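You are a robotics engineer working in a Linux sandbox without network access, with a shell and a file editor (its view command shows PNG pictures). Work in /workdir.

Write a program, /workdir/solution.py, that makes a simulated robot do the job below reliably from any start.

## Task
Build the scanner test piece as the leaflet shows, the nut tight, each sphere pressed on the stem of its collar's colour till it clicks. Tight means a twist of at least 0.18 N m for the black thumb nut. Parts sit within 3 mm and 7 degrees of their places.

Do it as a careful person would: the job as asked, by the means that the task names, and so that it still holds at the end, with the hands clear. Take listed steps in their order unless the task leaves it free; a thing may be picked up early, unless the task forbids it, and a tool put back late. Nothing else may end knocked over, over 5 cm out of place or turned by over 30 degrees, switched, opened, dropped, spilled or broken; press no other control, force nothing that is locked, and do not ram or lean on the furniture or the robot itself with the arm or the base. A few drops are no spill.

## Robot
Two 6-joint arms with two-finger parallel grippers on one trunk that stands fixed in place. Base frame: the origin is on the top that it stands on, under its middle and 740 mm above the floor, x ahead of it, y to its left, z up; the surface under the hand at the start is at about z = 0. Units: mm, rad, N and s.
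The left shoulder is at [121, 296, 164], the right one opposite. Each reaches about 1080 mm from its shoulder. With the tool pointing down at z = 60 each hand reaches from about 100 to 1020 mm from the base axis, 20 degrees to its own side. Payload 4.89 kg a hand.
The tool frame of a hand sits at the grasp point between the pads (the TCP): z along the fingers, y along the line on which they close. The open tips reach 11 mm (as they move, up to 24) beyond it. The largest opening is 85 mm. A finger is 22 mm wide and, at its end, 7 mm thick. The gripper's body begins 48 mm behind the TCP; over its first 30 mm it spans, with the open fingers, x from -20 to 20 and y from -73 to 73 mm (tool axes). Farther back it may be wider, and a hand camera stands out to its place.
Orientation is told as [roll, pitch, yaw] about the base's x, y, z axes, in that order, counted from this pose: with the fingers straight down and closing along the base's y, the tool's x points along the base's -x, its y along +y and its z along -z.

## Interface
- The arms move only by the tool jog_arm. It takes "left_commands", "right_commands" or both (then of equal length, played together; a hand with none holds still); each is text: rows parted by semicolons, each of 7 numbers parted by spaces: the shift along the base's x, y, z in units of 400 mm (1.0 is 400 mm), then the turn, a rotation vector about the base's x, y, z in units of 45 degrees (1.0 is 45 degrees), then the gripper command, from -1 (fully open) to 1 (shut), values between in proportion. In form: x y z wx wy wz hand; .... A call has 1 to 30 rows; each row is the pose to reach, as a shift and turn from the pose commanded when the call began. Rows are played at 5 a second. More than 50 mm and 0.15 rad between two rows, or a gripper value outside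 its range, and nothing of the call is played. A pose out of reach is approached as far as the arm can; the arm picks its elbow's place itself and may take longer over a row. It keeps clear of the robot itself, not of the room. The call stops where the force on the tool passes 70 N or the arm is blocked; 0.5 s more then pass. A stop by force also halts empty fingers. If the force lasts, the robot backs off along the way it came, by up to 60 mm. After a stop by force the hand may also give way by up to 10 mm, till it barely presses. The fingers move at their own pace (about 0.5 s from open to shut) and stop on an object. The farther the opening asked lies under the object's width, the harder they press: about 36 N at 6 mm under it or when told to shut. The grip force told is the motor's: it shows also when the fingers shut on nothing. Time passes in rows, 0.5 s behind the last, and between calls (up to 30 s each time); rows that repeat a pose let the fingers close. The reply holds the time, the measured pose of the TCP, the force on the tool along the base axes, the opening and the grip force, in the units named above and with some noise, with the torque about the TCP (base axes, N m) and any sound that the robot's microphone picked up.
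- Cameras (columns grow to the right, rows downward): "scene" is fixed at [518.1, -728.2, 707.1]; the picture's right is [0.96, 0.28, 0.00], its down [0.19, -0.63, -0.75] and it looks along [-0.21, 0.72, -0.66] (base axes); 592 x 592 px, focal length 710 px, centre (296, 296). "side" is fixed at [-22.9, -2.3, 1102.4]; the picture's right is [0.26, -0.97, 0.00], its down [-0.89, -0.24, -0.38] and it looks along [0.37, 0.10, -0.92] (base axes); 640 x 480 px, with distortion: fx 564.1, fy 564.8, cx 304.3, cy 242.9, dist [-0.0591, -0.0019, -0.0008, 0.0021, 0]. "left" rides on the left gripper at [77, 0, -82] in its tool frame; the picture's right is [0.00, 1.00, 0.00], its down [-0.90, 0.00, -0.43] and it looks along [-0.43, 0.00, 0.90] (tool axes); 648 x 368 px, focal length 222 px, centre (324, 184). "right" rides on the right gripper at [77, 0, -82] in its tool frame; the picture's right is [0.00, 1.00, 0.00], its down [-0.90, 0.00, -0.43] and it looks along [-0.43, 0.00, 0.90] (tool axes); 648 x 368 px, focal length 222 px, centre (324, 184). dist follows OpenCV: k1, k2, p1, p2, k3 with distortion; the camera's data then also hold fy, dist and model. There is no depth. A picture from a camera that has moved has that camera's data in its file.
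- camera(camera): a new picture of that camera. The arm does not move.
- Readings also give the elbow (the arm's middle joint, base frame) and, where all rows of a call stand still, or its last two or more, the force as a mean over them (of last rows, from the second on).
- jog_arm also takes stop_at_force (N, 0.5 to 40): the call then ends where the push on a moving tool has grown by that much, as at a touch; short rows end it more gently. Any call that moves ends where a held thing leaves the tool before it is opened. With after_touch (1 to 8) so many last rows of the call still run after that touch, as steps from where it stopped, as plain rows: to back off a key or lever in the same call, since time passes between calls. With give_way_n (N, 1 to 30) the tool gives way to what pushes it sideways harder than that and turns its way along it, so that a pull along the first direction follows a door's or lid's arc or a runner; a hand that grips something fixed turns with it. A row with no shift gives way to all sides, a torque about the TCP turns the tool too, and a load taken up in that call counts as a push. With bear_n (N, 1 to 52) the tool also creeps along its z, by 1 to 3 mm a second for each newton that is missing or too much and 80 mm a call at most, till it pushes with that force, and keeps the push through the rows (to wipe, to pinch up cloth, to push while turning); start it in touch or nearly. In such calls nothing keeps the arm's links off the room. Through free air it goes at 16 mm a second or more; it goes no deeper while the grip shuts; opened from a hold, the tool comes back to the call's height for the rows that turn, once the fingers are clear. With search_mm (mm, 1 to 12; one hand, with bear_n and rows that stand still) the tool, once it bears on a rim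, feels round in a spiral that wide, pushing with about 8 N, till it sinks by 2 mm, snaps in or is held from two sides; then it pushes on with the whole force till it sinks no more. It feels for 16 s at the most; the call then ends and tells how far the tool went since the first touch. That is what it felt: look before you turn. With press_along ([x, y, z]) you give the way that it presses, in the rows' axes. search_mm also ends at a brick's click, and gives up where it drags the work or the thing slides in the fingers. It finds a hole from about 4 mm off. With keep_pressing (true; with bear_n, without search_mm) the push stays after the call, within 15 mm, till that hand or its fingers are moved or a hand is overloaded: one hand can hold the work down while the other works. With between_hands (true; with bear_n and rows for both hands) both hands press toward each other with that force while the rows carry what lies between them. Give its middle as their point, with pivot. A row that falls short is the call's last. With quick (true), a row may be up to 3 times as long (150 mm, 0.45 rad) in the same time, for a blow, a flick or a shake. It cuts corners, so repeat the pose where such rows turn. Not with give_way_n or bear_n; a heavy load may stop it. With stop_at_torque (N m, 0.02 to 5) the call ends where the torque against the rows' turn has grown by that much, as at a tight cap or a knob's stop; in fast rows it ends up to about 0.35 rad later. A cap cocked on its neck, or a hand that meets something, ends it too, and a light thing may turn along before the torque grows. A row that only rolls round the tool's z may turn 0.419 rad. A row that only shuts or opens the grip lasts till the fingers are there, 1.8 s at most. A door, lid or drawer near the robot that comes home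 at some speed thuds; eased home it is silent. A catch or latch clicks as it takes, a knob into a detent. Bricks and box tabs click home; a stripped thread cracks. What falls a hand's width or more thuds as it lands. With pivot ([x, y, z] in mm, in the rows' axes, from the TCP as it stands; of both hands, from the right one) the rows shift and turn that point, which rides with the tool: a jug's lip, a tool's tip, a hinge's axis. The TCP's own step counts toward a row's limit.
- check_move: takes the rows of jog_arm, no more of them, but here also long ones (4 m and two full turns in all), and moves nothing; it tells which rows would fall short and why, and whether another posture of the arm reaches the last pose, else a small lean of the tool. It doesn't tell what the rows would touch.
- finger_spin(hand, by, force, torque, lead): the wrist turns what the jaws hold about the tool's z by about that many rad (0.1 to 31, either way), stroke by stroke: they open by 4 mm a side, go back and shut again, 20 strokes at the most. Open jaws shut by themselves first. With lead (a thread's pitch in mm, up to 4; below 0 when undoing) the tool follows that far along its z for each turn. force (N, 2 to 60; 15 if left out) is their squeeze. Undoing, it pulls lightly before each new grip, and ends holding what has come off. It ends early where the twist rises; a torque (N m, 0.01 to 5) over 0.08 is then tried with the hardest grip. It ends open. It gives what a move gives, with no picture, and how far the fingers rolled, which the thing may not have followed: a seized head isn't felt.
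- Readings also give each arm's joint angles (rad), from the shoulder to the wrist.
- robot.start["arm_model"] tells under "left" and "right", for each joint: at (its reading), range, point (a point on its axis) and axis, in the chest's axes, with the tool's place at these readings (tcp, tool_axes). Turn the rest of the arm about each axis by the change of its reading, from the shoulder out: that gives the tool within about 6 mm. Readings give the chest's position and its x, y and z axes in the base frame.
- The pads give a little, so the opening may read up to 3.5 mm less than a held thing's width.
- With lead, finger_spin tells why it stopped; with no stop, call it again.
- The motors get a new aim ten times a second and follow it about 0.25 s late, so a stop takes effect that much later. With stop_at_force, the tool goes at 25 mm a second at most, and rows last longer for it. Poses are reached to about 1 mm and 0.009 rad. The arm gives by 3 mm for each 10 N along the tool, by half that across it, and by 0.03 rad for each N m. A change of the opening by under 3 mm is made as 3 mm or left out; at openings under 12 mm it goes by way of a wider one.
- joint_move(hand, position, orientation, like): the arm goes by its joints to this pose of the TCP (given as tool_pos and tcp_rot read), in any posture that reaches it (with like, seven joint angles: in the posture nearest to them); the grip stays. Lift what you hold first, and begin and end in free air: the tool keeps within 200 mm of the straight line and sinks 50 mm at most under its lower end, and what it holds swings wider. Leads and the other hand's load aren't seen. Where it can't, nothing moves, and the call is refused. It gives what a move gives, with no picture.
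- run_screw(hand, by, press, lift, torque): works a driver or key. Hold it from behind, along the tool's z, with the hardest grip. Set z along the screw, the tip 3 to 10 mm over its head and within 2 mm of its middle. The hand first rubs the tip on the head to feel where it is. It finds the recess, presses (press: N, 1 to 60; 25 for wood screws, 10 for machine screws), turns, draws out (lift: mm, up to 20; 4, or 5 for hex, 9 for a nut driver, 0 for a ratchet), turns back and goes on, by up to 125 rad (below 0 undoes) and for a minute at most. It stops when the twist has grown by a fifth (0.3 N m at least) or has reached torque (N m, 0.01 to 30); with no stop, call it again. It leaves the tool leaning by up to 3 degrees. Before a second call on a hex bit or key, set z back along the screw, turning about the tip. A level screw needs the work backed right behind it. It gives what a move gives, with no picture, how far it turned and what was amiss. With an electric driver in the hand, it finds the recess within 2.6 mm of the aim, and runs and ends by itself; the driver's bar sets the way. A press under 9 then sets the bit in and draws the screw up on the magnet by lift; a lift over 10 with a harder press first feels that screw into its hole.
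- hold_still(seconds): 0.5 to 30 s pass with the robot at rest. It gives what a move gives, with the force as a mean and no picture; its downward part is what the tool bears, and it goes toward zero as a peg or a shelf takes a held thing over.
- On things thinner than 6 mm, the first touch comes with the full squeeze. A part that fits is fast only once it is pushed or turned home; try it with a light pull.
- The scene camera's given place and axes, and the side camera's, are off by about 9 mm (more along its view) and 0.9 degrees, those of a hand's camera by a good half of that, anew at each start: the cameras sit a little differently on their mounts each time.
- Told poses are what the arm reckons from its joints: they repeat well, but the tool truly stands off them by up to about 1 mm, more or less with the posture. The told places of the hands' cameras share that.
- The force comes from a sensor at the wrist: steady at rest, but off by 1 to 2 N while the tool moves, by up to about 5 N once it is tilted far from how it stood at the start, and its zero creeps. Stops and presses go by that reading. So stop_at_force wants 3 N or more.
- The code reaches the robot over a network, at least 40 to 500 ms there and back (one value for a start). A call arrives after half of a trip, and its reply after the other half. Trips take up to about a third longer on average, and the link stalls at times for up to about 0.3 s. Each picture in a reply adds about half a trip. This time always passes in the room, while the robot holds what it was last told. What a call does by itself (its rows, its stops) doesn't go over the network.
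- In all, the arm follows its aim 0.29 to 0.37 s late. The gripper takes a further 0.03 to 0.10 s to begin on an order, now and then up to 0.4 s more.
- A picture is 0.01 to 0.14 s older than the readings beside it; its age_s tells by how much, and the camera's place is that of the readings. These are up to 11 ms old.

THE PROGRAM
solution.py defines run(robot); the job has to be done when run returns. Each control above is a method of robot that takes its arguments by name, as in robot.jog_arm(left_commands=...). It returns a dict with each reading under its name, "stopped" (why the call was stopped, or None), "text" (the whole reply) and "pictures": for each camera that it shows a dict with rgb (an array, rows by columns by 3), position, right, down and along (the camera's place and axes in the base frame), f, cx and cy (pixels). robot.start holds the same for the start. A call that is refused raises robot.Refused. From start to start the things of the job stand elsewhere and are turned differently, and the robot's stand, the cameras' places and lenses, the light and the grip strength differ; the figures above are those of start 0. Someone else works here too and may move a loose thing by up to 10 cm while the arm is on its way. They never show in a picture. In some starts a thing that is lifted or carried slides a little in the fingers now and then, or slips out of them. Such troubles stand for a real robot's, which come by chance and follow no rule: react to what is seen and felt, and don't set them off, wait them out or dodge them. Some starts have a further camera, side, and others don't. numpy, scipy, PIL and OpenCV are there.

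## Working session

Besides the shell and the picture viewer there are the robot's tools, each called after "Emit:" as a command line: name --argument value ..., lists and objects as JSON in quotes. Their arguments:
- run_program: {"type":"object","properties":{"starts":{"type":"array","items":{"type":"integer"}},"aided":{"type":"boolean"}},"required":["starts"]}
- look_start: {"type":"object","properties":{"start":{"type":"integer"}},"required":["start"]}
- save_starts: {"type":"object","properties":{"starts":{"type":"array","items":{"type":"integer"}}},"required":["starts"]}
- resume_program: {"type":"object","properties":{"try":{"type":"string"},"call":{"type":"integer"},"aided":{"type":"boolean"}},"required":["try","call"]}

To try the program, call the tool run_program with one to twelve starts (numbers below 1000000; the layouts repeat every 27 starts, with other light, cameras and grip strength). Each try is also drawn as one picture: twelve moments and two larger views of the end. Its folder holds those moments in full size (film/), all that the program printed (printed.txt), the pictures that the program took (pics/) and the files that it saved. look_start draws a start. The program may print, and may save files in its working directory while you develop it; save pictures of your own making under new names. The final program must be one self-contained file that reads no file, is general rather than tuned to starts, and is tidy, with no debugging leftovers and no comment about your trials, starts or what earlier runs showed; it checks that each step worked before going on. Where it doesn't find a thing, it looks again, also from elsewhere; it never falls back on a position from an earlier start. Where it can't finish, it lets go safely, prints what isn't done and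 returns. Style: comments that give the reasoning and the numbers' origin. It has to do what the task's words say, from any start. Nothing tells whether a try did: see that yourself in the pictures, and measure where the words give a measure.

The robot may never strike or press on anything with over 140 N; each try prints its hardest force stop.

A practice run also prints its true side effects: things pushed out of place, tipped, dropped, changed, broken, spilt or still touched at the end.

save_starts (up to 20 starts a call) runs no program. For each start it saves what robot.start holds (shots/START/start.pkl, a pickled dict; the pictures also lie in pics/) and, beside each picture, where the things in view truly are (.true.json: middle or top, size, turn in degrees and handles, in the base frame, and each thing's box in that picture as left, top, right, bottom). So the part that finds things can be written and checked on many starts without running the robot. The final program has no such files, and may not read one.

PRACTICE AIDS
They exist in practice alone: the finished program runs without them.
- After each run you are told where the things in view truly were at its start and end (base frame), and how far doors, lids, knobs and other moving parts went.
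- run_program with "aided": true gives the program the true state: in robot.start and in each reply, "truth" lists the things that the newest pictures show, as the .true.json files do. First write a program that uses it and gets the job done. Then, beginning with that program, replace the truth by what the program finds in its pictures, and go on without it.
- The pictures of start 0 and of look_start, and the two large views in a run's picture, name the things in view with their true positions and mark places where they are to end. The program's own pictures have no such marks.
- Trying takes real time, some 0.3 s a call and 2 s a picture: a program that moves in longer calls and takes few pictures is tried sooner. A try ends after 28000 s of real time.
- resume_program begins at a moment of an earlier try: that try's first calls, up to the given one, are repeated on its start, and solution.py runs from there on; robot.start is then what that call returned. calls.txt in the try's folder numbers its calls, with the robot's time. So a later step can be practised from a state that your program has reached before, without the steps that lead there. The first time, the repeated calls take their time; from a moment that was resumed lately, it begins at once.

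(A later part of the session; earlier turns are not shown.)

```bash
cd /workdir && ls . src dev runs && cat src/10_shapes.py
```

```text
.:
dev
ov.py
ov2.py
pics
runs
shots
solution.py
src
start0
v

dev:
ba0.pkl
ba0.py
base0.py
exp0.py
fitchk.py
fitchk2.py
handov.py
kin0.py
log.py
meas.py
mont.py
pole.py
room.py

runs:
003_start0
004_start0
005_start0
006_start26
007_start0
008_start26
009_start26

src:
10_shapes.py
30_arm.py
"""Builds the scanner test piece: step plates, thumb nut, cone, stems, spheres.

The hand cameras are calibrated on the white dots of the base, and every part
is found by fitting its known shape to the edges in several pictures. A planner
with a model of both arms and the room then picks a grip that suits the part's
place as well as its seat; a part that lies too awkwardly for that is first
stood upright on a free spot. Each part is measured again in the fingers just
before it is set in, and looked at once more when the hand has let go.

Units are mm, rad and N. A pose is a 4 x 4 matrix in the robot's base frame.
"""
import itertools

import cv2
import numpy as np
from scipy.optimize import least_squares
from scipy.spatial.transform import Rotation


class Trouble(Exception):
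    """A step did not work; whoever catches this may look and try again."""


# ------------------------------------------------------------------- poses

X, Y, Z = np.eye(3)
DOWN = np.diag([-1.0, 1.0, -1.0])   # tool axes at roll, pitch and yaw 0


def turn(vector):
    return Rotation.from_rotvec(np.array(vector, float)).as_matrix()


def turn_vector(matrix):
    return Rotation.from_matrix(matrix).as_rotvec()


def frame(rotation=np.eye(3), place=(0, 0, 0)):
    """One pose, or a stack of them where either argument is a stack."""
    rotation, place = np.asarray(rotation, float), np.asarray(place, float)
    pose = np.zeros(np.broadcast_shapes(rotation.shape[:-2], place.shape[:-1]) + (4, 4))
    pose[..., :3, :3], pose[..., :3, 3], pose[..., 3, 3] = rotation, place, 1
    return pose


def shift(vector):
    return frame(place=vector)


def level(x, y, z=0.0, yaw=0.0):
    return frame(turn(yaw * Z), (x, y, z))


def inverse(pose):
    return np.linalg.inv(pose)


def apply(pose, points):
    return np.asarray(points, float) @ pose[:3, :3].T + pose[:3, 3]


def length(vectors):
    return np.sqrt(np.einsum('...i,...i', vectors, vectors))


def unit(vectors):
    return vectors / np.maximum(length(vectors), 1e-9)[..., None]


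def angle(a, b):
    return np.arccos(np.clip(np.sum(unit(a) * unit(b), -1), -1, 1))


def swing(a, b):
    """The shortest turn that takes direction a to direction b."""
    axis = np.cross(a, b)
    if length(axis) < 1e-6:
        axis = np.cross(a, X if abs(a[0]) < 0.9 else Y)
    return turn(unit(axis) * angle(a, b))


def around(count):
    """So many level unit vectors, evenly spread."""
    a = np.arange(count) * 2 * np.pi / count
    return np.c_[np.cos(a), np.sin(a), 0 * a]


def yaw_of(pose):
    return np.arctan2(pose[1, 0], pose[0, 0])


def tilt_of(pose):
    return angle(pose[..., :3, 2], Z)


def along(a, b, step):
    """Points from a to b, at most one step apart."""
    a, b = np.array(a, float), np.array(b, float)
    return np.linspace(a, b, int(np.ceil(length(np.atleast_1d(b - a)) / step)) + 1)


# ------------------------------------------------------------------ shapes
# A thing is a union of convex pieces. A piece tells the signed distance of
# points from it, and the edges that it shows to an eye: points, the edge's
# direction there, and whether the point lies on the piece's outline.

class Round:
    """A cylinder or cut cone that stands along z."""

    def __init__(self, radius, low, high, colour=None, top_radius=None, at=(0, 0)):
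        self.r0, self.r1 = radius, radius if top_radius is None else top_radius
        self.low, self.high, self.colour = low, high, colour
        self.foot = np.array([*at, 0.0])
        self.middle = self.foot + Z * (low + high) / 2
        self.reach = np.hypot(max(self.r0, self.r1), (high - low) / 2)
        self.slope = (self.r0 - self.r1) / (high - low)

    def distance(self, p):
        out = np.hypot(p[:, 0] - self.foot[0], p[:, 1] - self.foot[1])
        side = (out - self.r0 + self.slope * (np.clip(p[:, 2], self.low, self.high) - self.low))
        side /= np.hypot(1, self.slope)
        end = np.maximum(self.low - p[:, 2], p[:, 2] - self.high)
        return (np.hypot(np.maximum(side, 0), np.maximum(end, 0))
                + np.minimum(np.maximum(side, end), 0))

    def skin(self):
        ring = around(12)
        return np.vstack([self.foot + r * ring + z * Z for r, z in
                          along((self.r0, self.low), (self.r1, self.high), 9)])

    def edges(self, eye):
        eye = eye - self.foot
        points, ways, outline = [], [], []
        for r, z, sign in ((self.r0, self.low, -1), (self.r1, self.high, 1)):
            ring = around(int(np.clip(2.5 * r, 10, 36)))
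            rim = r * ring + z * Z
            side_seen = np.sum((eye - rim) * (ring + self.slope * Z), 1) > 0
            end_seen = sign * (eye[2] - z) > 0
            seen = side_seen | end_seen
            points.append(rim[seen])
            ways.append(np.cross(Z, ring[seen]))
            outline.append((side_seen != end_seen)[seen])
        cosine = (self.r0 - self.slope * (eye[2] - self.low)) / max(length(eye[:2]), 1e-6)
        if abs(cosine) < 1:
            for a in np.arctan2(eye[1], eye[0]) + np.arccos(cosine) * np.array([-1, 1]):
                out = np.array([np.cos(a), np.sin(a), 0])
                line = along(self.r0 * out + self.low * Z, self.r1 * out + self.high * Z, 2.2)
                points.append(line[1:-1])
                ways.append(np.tile(unit(line[-1] - line[0]), (len(line) - 2, 1)))
                outline.append(np.ones(len(line) - 2, bool))
        return np.vstack(points) + self.foot, np.vstack(ways), np.concatenate(outline)


class Ball:
    def __init__(self, radius, height, colour=None):
        self.reach, self.middle, self.colour = radius, height * Z, colour

    def distance(self, p):
        return length(p - self.middle) - self.reach

    def skin(self):
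        corners = np.array([c for c in itertools.product((-1, 0, 1), repeat=3) if any(c)])
        return self.middle + self.reach * unit(corners)

    def edges(self, eye):
        way, sine = unit(eye - self.middle), min(self.reach / length(eye - self.middle), 0.99)
        ring = around(40) @ swing(Z, way).T
        rim = self.middle + self.reach * (sine * way + np.sqrt(1 - sine ** 2) * ring)
        return rim, np.cross(way, ring), np.ones(len(rim), bool)


class Block:
    def __init__(self, half_x, half_y, low, high, colour=None, at=(0, 0)):
        self.half = np.array([half_x, half_y, (high - low) / 2])
        self.middle = np.array([*at, (low + high) / 2])
        self.reach, self.colour = length(self.half), colour

    def distance(self, p):
        out = np.abs(p - self.middle) - self.half
        return length(np.maximum(out, 0)) + np.minimum(out.max(1), 0)

    def skin(self):
        corners = np.array([c for c in itertools.product((-1, 0, 1), repeat=3) if any(c)])
        return self.middle + corners * self.half

    def edges(self, eye):
        eye = eye - self.middle
        points, ways, outline = [np.zeros((0, 3))], [np.zeros((0, 3))], [np.zeros(0, bool)]
        for (i, j, k), a, b in itertools.product(((0, 1, 2), (1, 2, 0), (2, 0, 1)), (-1, 1), (-1, 1)):
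            first, second = a * eye[j] > self.half[j], b * eye[k] > self.half[k]
            if first or second:
                count = int(np.clip(self.half[i] / 1.6, 2, 14))
                line = np.empty((count, 3))
                line[:, i] = self.half[i] * ((2 * np.arange(count) + 1) / count - 1)
                line[:, j], line[:, k] = a * self.half[j], b * self.half[k]
                points.append(line)
                ways.append(np.tile(np.eye(3)[i], (count, 1)))
                outline.append(np.full(count, first != second))
        return np.vstack(points) + self.middle, np.vstack(ways), np.concatenate(outline)


class Thing:
    """Pieces at a pose; the pose is None while the thing's place is not known."""

    def __init__(self, name, pieces, pose=None):
        self.name, self.pieces, self.pose = name, pieces, pose
        self.skin = np.vstack([piece.skin() for piece in pieces])
        self.middle = (self.skin.min(0) + self.skin.max(0)) / 2
        self.reach = length(self.skin - self.middle).max() + 1

    @property
    def place(self):
        return apply(self.pose, self.middle)

    def local_distance(self, points, horizon=40.0):
        """Signed distance of points in the thing's own frame, up to the horizon."""
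        result = np.full(len(points), horizon)
        for piece in self.pieces:
            near = np.flatnonzero(length(points - piece.middle) < piece.reach + horizon)
            if len(near):
                result[near] = np.minimum(result[near], piece.distance(points[near]))
        return result

    def distance(self, points, horizon=40.0):
        result = np.full(len(points), horizon)
        near = np.flatnonzero(length(points - self.place) < self.reach + horizon)
        if len(near):
            result[near] = self.local_distance(apply(inverse(self.pose), points[near]), horizon)
        return result
```

```bash
cd /workdir && cat src/30_arm.py && cat dev/log.py && cat dev/mont.py
```

```text
# ---------------------------------------------------------------- the arms
# Both arms are mirror images of one 6-joint arm; lengths are those of
# robot.start["arm_model"]. Joint vectors are stacked, one row for each posture.

UPPER_ARM, FOREARM, WRIST, HAND = 425.0, 392.0, 100.0, 242.0
SHOULDER_OUT, ELBOW_OUT, WRIST_OUT = 138.0, 7.0, 134.0   # sideways from the arm's base axis
ARM_FOOT = np.array([60.0, -420.0, 164.0])
MIRROR = {'right': np.array([1.0, 1.0, 1.0]), 'left': np.array([1.0, -1.0, 1.0])}
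# The joints' ranges, narrowed to stay off the stretched elbow and the flat wrist.
JOINT_LOW = np.array([-2.9, -1.6, 0.3, -1.1, 0.35, -3.0])
JOINT_HIGH = np.array([2.9, 1.9, 2.83, 4.7, 2.79, 3.0])
JOINT_WEIGHT = np.array([1.0, 1.0, 0.8, 0.6, 0.6, 0.3])   # how much each one sweeps
# The robot refuses poses that come this near its own body, or the other arm.
OWN_MARGIN, OTHER_MARGIN = 38.0, 18.0
# The trunk as rods (ends, radius): its foot, bracket and leaning mast.
TRUNK = [((0, 0, 0), (0, 0, 40), 56), ((-95, 0, 98), (45, 0, 98), 30),
         ((0, 0, 100), (-215, 0, 850), 22)]
PAD_WIDTH, PAD_THICKNESS, PAD_LENGTH = 22.0, 7.0, 38.0


def tip_reach(gap):
    """How far the fingertips stand beyond the TCP; felt on the table top."""
    return np.interp(gap, [0, 15, 32, 44, 56, 70, 85], [24, 24.4, 23.4, 22.1, 19.8, 16.4, 11.2])


def pad_corners(gap):
    tip = tip_reach(gap)
    return [np.array(list(itertools.product((-PAD_WIDTH / 2, PAD_WIDTH / 2),
                                            (side * gap / 2, side * (gap / 2 + PAD_THICKNESS)),
                                            (tip, tip - PAD_LENGTH)))) for side in (-1, 1)]


def hand_balls(gap):
    """The hand as balls (x, y, z, radius) in the tool frame; all but the pads have some play."""
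    h, tip = gap / 2, tip_reach(gap)
    bars = [  # ends as (y, z), radius, half the width along x
        ((h + 3.5, tip - 3.5), (h + 3.5, tip - 35), 3.5, 11),
        ((h + 9, tip - 11), (h + 10, tip - 33), 5.5, 10),
        ((h + 10, tip - 44), (h + 26, tip - 52), 9.5, 17),
        ((h + 28, tip - 60), (57 + 0.1 * h, -67 - 0.55 * h), 10.5, 16),
        ((h + 9, tip - 50), (14, -72), 9.5, 21)]
    balls = []
    for a, b, radius, half in bars:
        for (y, z), side in itertools.product(along(a, b, 1.5 * radius), (-1, 1)):
            balls += [(x, side * y, z, radius) for x in along(radius - half, half - radius, 1.5 * radius)]
    for side in (-1, 1):
        balls += [(x, side * y, tip, 0) for x in (-11, -4, 4, 11) for y in (h, h + PAD_THICKNESS)]
        balls += [(x, side * (h + 3.5), z, 0) for x in (-11.5, 11.5) for z in tip - np.array([0, 7])]
        balls += [(0, side * 8, -70, 25), (0, side * 24, -88, 26), (-40, side * 9, -93, 18),
                  (-40, side * 9, -110, 18)]
    balls += [(0, 0, z, 44) for z in (-118, -145, -172, -200)]
    balls += [(80, 0, -95, 24), (52, 0, -110, 14)]   # the camera and its stalk
    return np.array(balls, float)


def links(hand, joints):
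    """The tool's poses, and the arm's links as rods (one end, other end, radius)."""
    q = np.atleast_2d(joints)
    cos, sin = np.cos(q[:, 0]), np.sin(q[:, 0])
    out, side = np.c_[cos, sin, 0 * cos], np.c_[-sin, cos, 0 * cos]

    def leaning(by):
        return np.sin(by)[:, None] * out + np.cos(by)[:, None] * Z

    upper, fore = leaning(q[:, 1]), leaning(q[:, 1] + q[:, 2])
    wrist = leaning(q[:, 1] + q[:, 2] - q[:, 3] + np.pi / 2)
    foot = ARM_FOOT + 0 * out
    shoulder = foot + SHOULDER_OUT * side
    elbow = foot + ELBOW_OUT * side + UPPER_ARM * upper
    first = elbow + FOREARM * fore
    second = first + (WRIST_OUT - ELBOW_OUT) * side
    centre = second + WRIST * wrist
    z = np.cos(q[:, 4:5]) * side + np.sin(q[:, 4:5]) * np.cross(side, wrist)
    x = -np.cos(q[:, 5:6]) * wrist - np.sin(q[:, 5:6]) * np.cross(z, wrist)
    m = MIRROR[hand]
    tool = frame(np.stack([x * m, np.cross(z * m, x * m), z * m], 2), (centre + HAND * z) * m)
    rods = [(foot - 150 * Z, foot + 20 * Z, 62), (shoulder - 100 * side, shoulder + 20 * side, 60),
            (shoulder, shoulder + 400 * upper, 50), (elbow + 20 * side, elbow + 140 * side, 55),
            (elbow, first, 38), (first - 20 * side, first + 120 * side, 40),
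            (second - 10 * wrist, centre + 10 * wrist, 40), (centre - 20 * z, centre + 20 * z, 40)]
    return tool, [(a * m, b * m, r) for a, b, r in rods]


def joints_for(hand, poses):
    """Postures for tool poses, elbow up; rows of NaN where there is none."""
    poses, m = np.reshape(poses, (-1, 4, 4)), MIRROR[hand]
    x, z = poses[:, :3, 0] * m, poses[:, :3, 2] * m
    centre = poses[:, :3, 3] * m - HAND * z - ARM_FOOT
    with np.errstate(invalid='ignore', divide='ignore'):
        radius = length(centre[:, :2])
        q1 = np.arctan2(centre[:, 1], centre[:, 0]) - np.arcsin(WRIST_OUT / radius)
        out, side = np.c_[np.cos(q1), np.sin(q1), 0 * q1], np.c_[-np.sin(q1), np.cos(q1), 0 * q1]
        q5 = np.arccos(np.sum(z * side, 1))
        wrist = np.cross(z, side) / np.sin(q5)[:, None]
        ahead, up = np.sum((centre - WRIST * wrist) * out, 1), (centre - WRIST * wrist)[:, 2]
        q3 = np.arccos((ahead ** 2 + up ** 2 - UPPER_ARM ** 2 - FOREARM ** 2) / (2 * UPPER_ARM * FOREARM))
        q2 = np.arctan2(ahead, up) - np.arctan2(FOREARM * np.sin(q3), UPPER_ARM + FOREARM * np.cos(q3))
        q4 = q2 + q3 + np.pi / 2 - np.arctan2(np.sum(wrist * out, 1), wrist[:, 2])
        q4 = (q4 - JOINT_LOW[3]) % (2 * np.pi) + JOINT_LOW[3]
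        q6 = np.arctan2(-np.sum(x * np.cross(z, wrist), 1), -np.sum(x * wrist, 1))
        q = np.c_[q1, q2, q3, q4, q5, q6]
        # Close to the base axis the first joint would have to whirl.
        q[~(np.all((q > JOINT_LOW) & (q < JOINT_HIGH), 1) & (radius > WRIST_OUT + 25))] = np.nan
    return q


def rod_distance(points, a, b, radius):
    """Points (postures, points, 3) from a rod that is fixed or has one place for each posture."""
    a, way = np.reshape(a, (-1, 1, 3)), np.reshape(np.subtract(b, a), (-1, 1, 3))
    offset = points - a
    share = np.clip(np.sum(offset * way, 2) / np.sum(way * way, 2), 0, 1)
    return length(offset - share[..., None] * way) - radius


def rod_balls(rods):
    """Rods as rows of balls: centres (postures, balls, 3) and radii."""
    centres, radii = [], []
    for a, b, radius in rods:
        a, b = np.atleast_2d(a), np.atleast_2d(b)
        count = int(length(b[0] - a[0]) / (0.7 * radius)) + 2
        centres.append(np.linspace(a, b, count, axis=1))
        radii += [radius] * count
    return np.concatenate(centres, 1), np.array(radii, float)


class Arm:
    """One arm: its readings, the pose last commanded, and the calls that move it."""

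    def __init__(self, robot, hand):
        self.robot, self.hand = robot, hand
        self.load = None   # (part, the part's pose in the tool frame) while it holds one
        self.read(robot.start)
        self.aim, self.opening = self.tool.copy(), 85.0

    def read(self, reply):
        def value(name):
            return np.array(reply[f'{self.hand}_{name}'], float)

        self.tool = frame(Rotation.from_euler('xyz', value('tcp_rot')).as_matrix() @ DOWN, value('tool_pos'))
        self.joints = value('joint angles')[[0, 1, 3, 4, 5, 6]]
        self.force, self.gap, self.grip = value('contact_force'), value('finger_gap'), value('grip_force')

    def rods(self):
        """The whole arm as it stands, for the other one to avoid."""
        hand = [((0, 0, -200), (0, 0, -90), 44), ((-45, 0, -100), (80, 0, -95), 26),
                ((0, -52, -70), (0, 52, -70), 32), ((0, -48, -10), (0, 48, -10), 32)]
        tool, rods = links(self.hand, self.joints)
        return rods + [(apply(tool[0], a), apply(tool[0], b), r) for a, b, r in hand]

    def play(self, poses, opening=None, **options):
        """One jog through the poses. Returns the reply."""
        if opening is not None:
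            self.opening = float(np.clip(opening, 0, 85))
        rows = [np.r_[(pose[:3, 3] - self.aim[:3, 3]) / 400,
                      turn_vector(pose[:3, :3] @ self.aim[:3, :3].T) / (np.pi / 4),
                      1 - self.opening / 42.5] for pose in poses]
        text = ';'.join(' '.join(f'{value:.5f}' for value in row) for row in rows)
        reply = self.robot.jog_arm(**{f'{self.hand}_commands': text}, **options)
        self.read(reply)
        # Rows count from the commanded pose, which is not told. It is the last
        # row's, unless the call ended early or the robot steered by itself.
        miss = length(self.tool[:3, 3] - poses[-1][:3, 3])
        pressing = length(self.force) > 5
        if reply['stopped'] or 'bear_n' in options or (miss > 2.5 and not pressing):
            self.aim = self.unloaded() if pressing else self.tool.copy()
        elif pressing:
            self.aim = poses[-1].copy()
        else:
            self.aim = blend(poses[-1], self.tool, 0.25)   # readings scatter about the aim
        return reply

    def unloaded(self):
        """Where the tool would be without the push on it: 0.3 mm/N along it, half that across."""
        axes = self.tool[:3, :3]
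        return shift(-axes @ (self.force @ axes * (0.15, 0.15, 0.3))) @ self.tool

    def line(self, pose, step=30.0, rest=0, **options):
        """Straight to the pose, in rows of so many mm, and then still for some rows."""
        count = max(length(pose[:3, 3] - self.aim[:3, 3]) / step,
                    length(turn_vector(pose[:3, :3] @ self.aim[:3, :3].T)) / 0.12)
        count = int(np.clip(np.ceil(count), 1, 30 - rest))
        poses = [blend(self.aim, pose, (k + 1) / count) for k in range(count)]
        return self.play(poses + [pose] * rest, **options)

    def fingers(self, opening):
        return self.play([self.aim] * 4, opening)

    def follow(self, path, opening=None):
        """Along a path of postures, in rows under the limits of 50 mm and 0.15 rad."""
        rows = [self.aim]
        for a, b in zip(path, path[1:]):
            poses = links(self.hand, along(a, b, 0.008))[0]
            for pose, ahead in zip(poses, poses[1:]):
                if (length(ahead[:3, 3] - rows[-1][:3, 3]) > 44
                        or length(turn_vector(ahead[:3, :3] @ rows[-1][:3, :3].T)) > 0.14):
                    rows.append(pose)
            rows += [poses[-1]] * 2   # the arm lags, and would cut the corner
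        rows = rows[1:]
        while rows:
            # 21 rows turn by less than half a turn, which a rotation vector can still tell.
            batch, rows = rows[:21], rows[21:]
            reply = self.play(batch, opening)
            if reply['stopped'] or length(self.tool[:3, 3] - batch[-1][:3, 3]) > 4:
                raise Trouble(f'the {self.hand} arm was held up: {reply["stopped"] or "it fell short"}')


def blend(a, b, share):
    rotation = turn(share * turn_vector(b[:3, :3] @ a[:3, :3].T)) @ a[:3, :3]
    return frame(rotation, a[:3, 3] + share * (b[:3, 3] - a[:3, 3]))


# ---------------------------------------------------------------- the room

CEILING = 700.0        # under the wall shelf, which begins at about 760
LINK_PLAY = 12.0       # the links keep this much more from things than the fingertips
PATH_CLEARANCE = 20.0
HORIZON = 25.0         # greater distances are all the same to the planner


class Room:
    """What is known to stand about, and ways for an arm between it."""

    def __init__(self, arms):
        self.arms, self.things = arms, []
        self.walls = np.array([np.inf, np.inf])   # x of the one ahead, y of the one to the left
        self.random = np.random.default_rng(0)

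    def other(self, arm):
        return self.arms['left' if arm.hand == 'right' else 'right']

    def distance(self, points, skip=(), horizon=HORIZON):
        result = np.minimum(points[:, 2], horizon)
        result = np.minimum(result, np.minimum(CEILING - points[:, 2], (self.walls - points[:, :2]).min(1)))
        for thing in self.things:
            if thing.pose is not None and thing not in skip:
                result = np.minimum(result, thing.distance(points, horizon))
        return result

    def hand_clearance(self, poses, gap, skip=()):
        balls = hand_balls(gap)
        centres = np.einsum('nij,mj->nmi', poses[:, :3, :3], balls[:, :3]) + poses[:, None, :3, 3]
        return self.ball_clearance(centres, balls[:, 3], skip)

    def ball_clearance(self, centres, radii, skip):
        distance = self.distance(centres.reshape(-1, 3), skip, HORIZON + radii.max())
        return np.minimum((distance.reshape(centres.shape[:2]) - radii).min(1), HORIZON)

    def body_slack(self, arm, joints, gap):
        """How much nearer the arm could come to the robot itself before it is refused."""
        tool, rods = links(arm.hand, joints)
        balls = hand_balls(gap)
        balls = np.vstack([balls[balls[:, 3] > 5], balls[balls[:, 3] == 0]])
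        hand = np.einsum('nij,mj->nmi', tool[:, :3, :3], balls[:, :3]) + tool[:, None, :3, 3]
        hand_radii = balls[:, 3] * 0.9   # without the play
        wrist, wrist_radii = rod_balls(rods[5:])
        upper, upper_radii = rod_balls(rods[2:5])
        slack = np.full(len(tool), np.inf)
        for centres, radii, own in ((hand, hand_radii, rods[:3]), (wrist, wrist_radii, rods[:3]),
                                    (upper, upper_radii, [])):
            for others, margin in ((own + TRUNK, OWN_MARGIN), (self.other(arm).rods(), OTHER_MARGIN)):
                for rod in others:
                    slack = np.minimum(slack, (rod_distance(centres, *rod) - radii).min(1) - margin)
        return np.minimum(slack, (rod_distance(hand, *rods[4]) - hand_radii).min(1) - 15)

    def clearance(self, arm, joints, gap, skip=(), load=None, slack=0.0):
        """For each posture, the least distance to the room; -1 where the robot is in its own way."""
        joints = np.atleast_2d(joints)
        result = np.full(len(joints), -1.0)
        good = np.flatnonzero(~np.isnan(joints[:, 0]))
        if len(good):
            good = good[self.body_slack(arm, joints[good], gap) > slack]
        if len(good):
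            tool, rods = links(arm.hand, joints[good])
            centres, radii = rod_balls(rods[2:])
            if load:
                skip = (*skip, load[0])
            result[good] = np.minimum(self.hand_clearance(tool, gap, skip),
                                      self.ball_clearance(centres, radii + LINK_PLAY, skip))
            if load:
                skin = apply(load[1], load[0].skin)
                skin = np.einsum('nij,mj->nmi', tool[:, :3, :3], skin) + tool[:, None, :3, 3]
                result[good] = np.minimum(result[good], self.ball_clearance(skin, 0 * skin[0, :, 0], skip))
        return result

    def path(self, arm, goal, gap):
        """Postures from where the arm is to the goal, straight between them in joint space."""
        start = joints_for(arm.hand, arm.aim)[0]
        ends = np.array([arm.joints if np.isnan(start[0]) else start, goal])
        end_poses = links(arm.hand, ends)[0]
        slack = min(self.body_slack(arm, ends, gap).min(), 0) - 1.5
        end_room = np.minimum(self.clearance(arm, ends, gap, load=arm.load, slack=slack), PATH_CLEARANCE)

        def free(a, b):
            q = along(a * JOINT_WEIGHT, b * JOINT_WEIGHT, 0.02) / JOINT_WEIGHT
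            tool = links(arm.hand, q)[0]
            # The ends may lie close to things; the clearance has to grow away from them.
            away = length(tool[:, None, :3, 3] - end_poses[:, :3, 3])
            need = np.minimum((end_room - 0.5 + 0.12 * away).min(1), PATH_CLEARANCE)
            if np.isnan(joints_for(arm.hand, tool[1:])).any():
                return False
            return all(np.all(self.clearance(arm, q[rows], gap, load=arm.load, slack=slack) >= need[rows])
                       for rows in (slice(None, None, 4), slice(None)))

        if free(*ends):
            return list(ends)
        for rise in (40, 90, 150, 220):
            over = joints_for(arm.hand, shift(rise * Z) @ end_poses)
            way = [ends[0], *over[~np.isnan(over[:, 0])], ends[1]]
            if all(free(a, b) for a, b in zip(way, way[1:])):
                return shortened(way, free)
        return shortened(self.explore(ends, free), free)

    def explore(self, ends, free):
        """Grows a tree of postures from each end till the two meet."""
        trees = [[[end]] for end in ends]   # each node is the way from its root
        low = np.maximum(ends.min(0) - 0.8, JOINT_LOW)
        high = np.minimum(ends.max(0) + 0.8, JOINT_HIGH)

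        def nearest(tree, q):
            return min(tree, key=lambda way: length((way[-1] - q) * JOINT_WEIGHT))

        for attempt in range(700):
            grown, waiting = trees[attempt % 2], trees[1 - attempt % 2]
            q = self.random.uniform(low, high)
            way = nearest(grown, q)
            q = way[-1] + (q - way[-1]) * min(1, 0.45 / length((q - way[-1]) * JOINT_WEIGHT))
            if free(way[-1], q):
                grown.append(way + [q])
                rest = nearest(waiting, q)
                if free(q, rest[-1]):
                    return (grown[-1] + rest[::-1])[::-1 if attempt % 2 else 1]
        raise Trouble('no clear way for the arm')

    def go(self, arm, pose, opening=None):
        """Takes the tool to a pose in free air."""
        goal = joints_for(arm.hand, pose)[0]
        if np.isnan(goal[0]):
            raise Trouble('a pose is out of reach')
        gap = max(arm.gap, opening or 0)
        arm.follow(self.path(arm, goal, gap), opening)


def shortened(way, free):
    result, at = [way[0]], 0
    while at < len(way) - 1:
        at = next(k for k in range(len(way) - 1, at, -1) if k == at + 1 or free(way[at], way[k]))
        result.append(way[at])
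    return result


# ---- development only
import pickle as _pickle, time as _time
class _Logged:
    def __init__(s, robot): s._r=robot; s.start=robot.start; s.Refused=robot.Refused; s.n=0; s.f=open('log.pkl','wb'); s.put('start',{},robot.start)
    def put(s,name,kw,o):
        o={k:(v if k!='pictures' else {h:dict(x) for h,x in v.items() if h in('left','right')}) for k,v in o.items()}
        _pickle.dump((name,kw,o),s.f); s.f.flush()
    def __getattr__(s,name):
        def call(**kw):
            o=getattr(s._r,name)(**kw); s.n+=1; s.put(name,kw,o); return o
        return call
import sys,pickle,glob
from PIL import Image
def mont(files,out,cols=2,scale=1.5,crop=None):
    ims=[]
    for f in files:
        if f.endswith('.pkl'):
            d=pickle.load(open(f,'rb')); im=Image.fromarray(list(d['pictures'].values())[0]['rgb'])
        else: im=Image.open(f).convert('RGB')
        if crop: im=im.crop(crop)
        ims.append(im.resize((int(im.width*scale),int(im.height*scale)),Image.LANCZOS))
    w=max(i.width for i in ims);h=max(i.height for i in ims)
    W=Image.new('RGB',(w*cols,h*((len(ims)+cols-1)//cols)))
    for i,im in enumerate(ims): W.paste(im,((i%cols)*w,(i//cols)*h))
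    W.save(out)
if __name__=='__main__':
    out,cols,scale,crop=sys.argv[1:5]
    mont(sys.argv[5:],out,int(cols),float(scale),None if crop=='-' else tuple(map(int,crop.split(','))))
```

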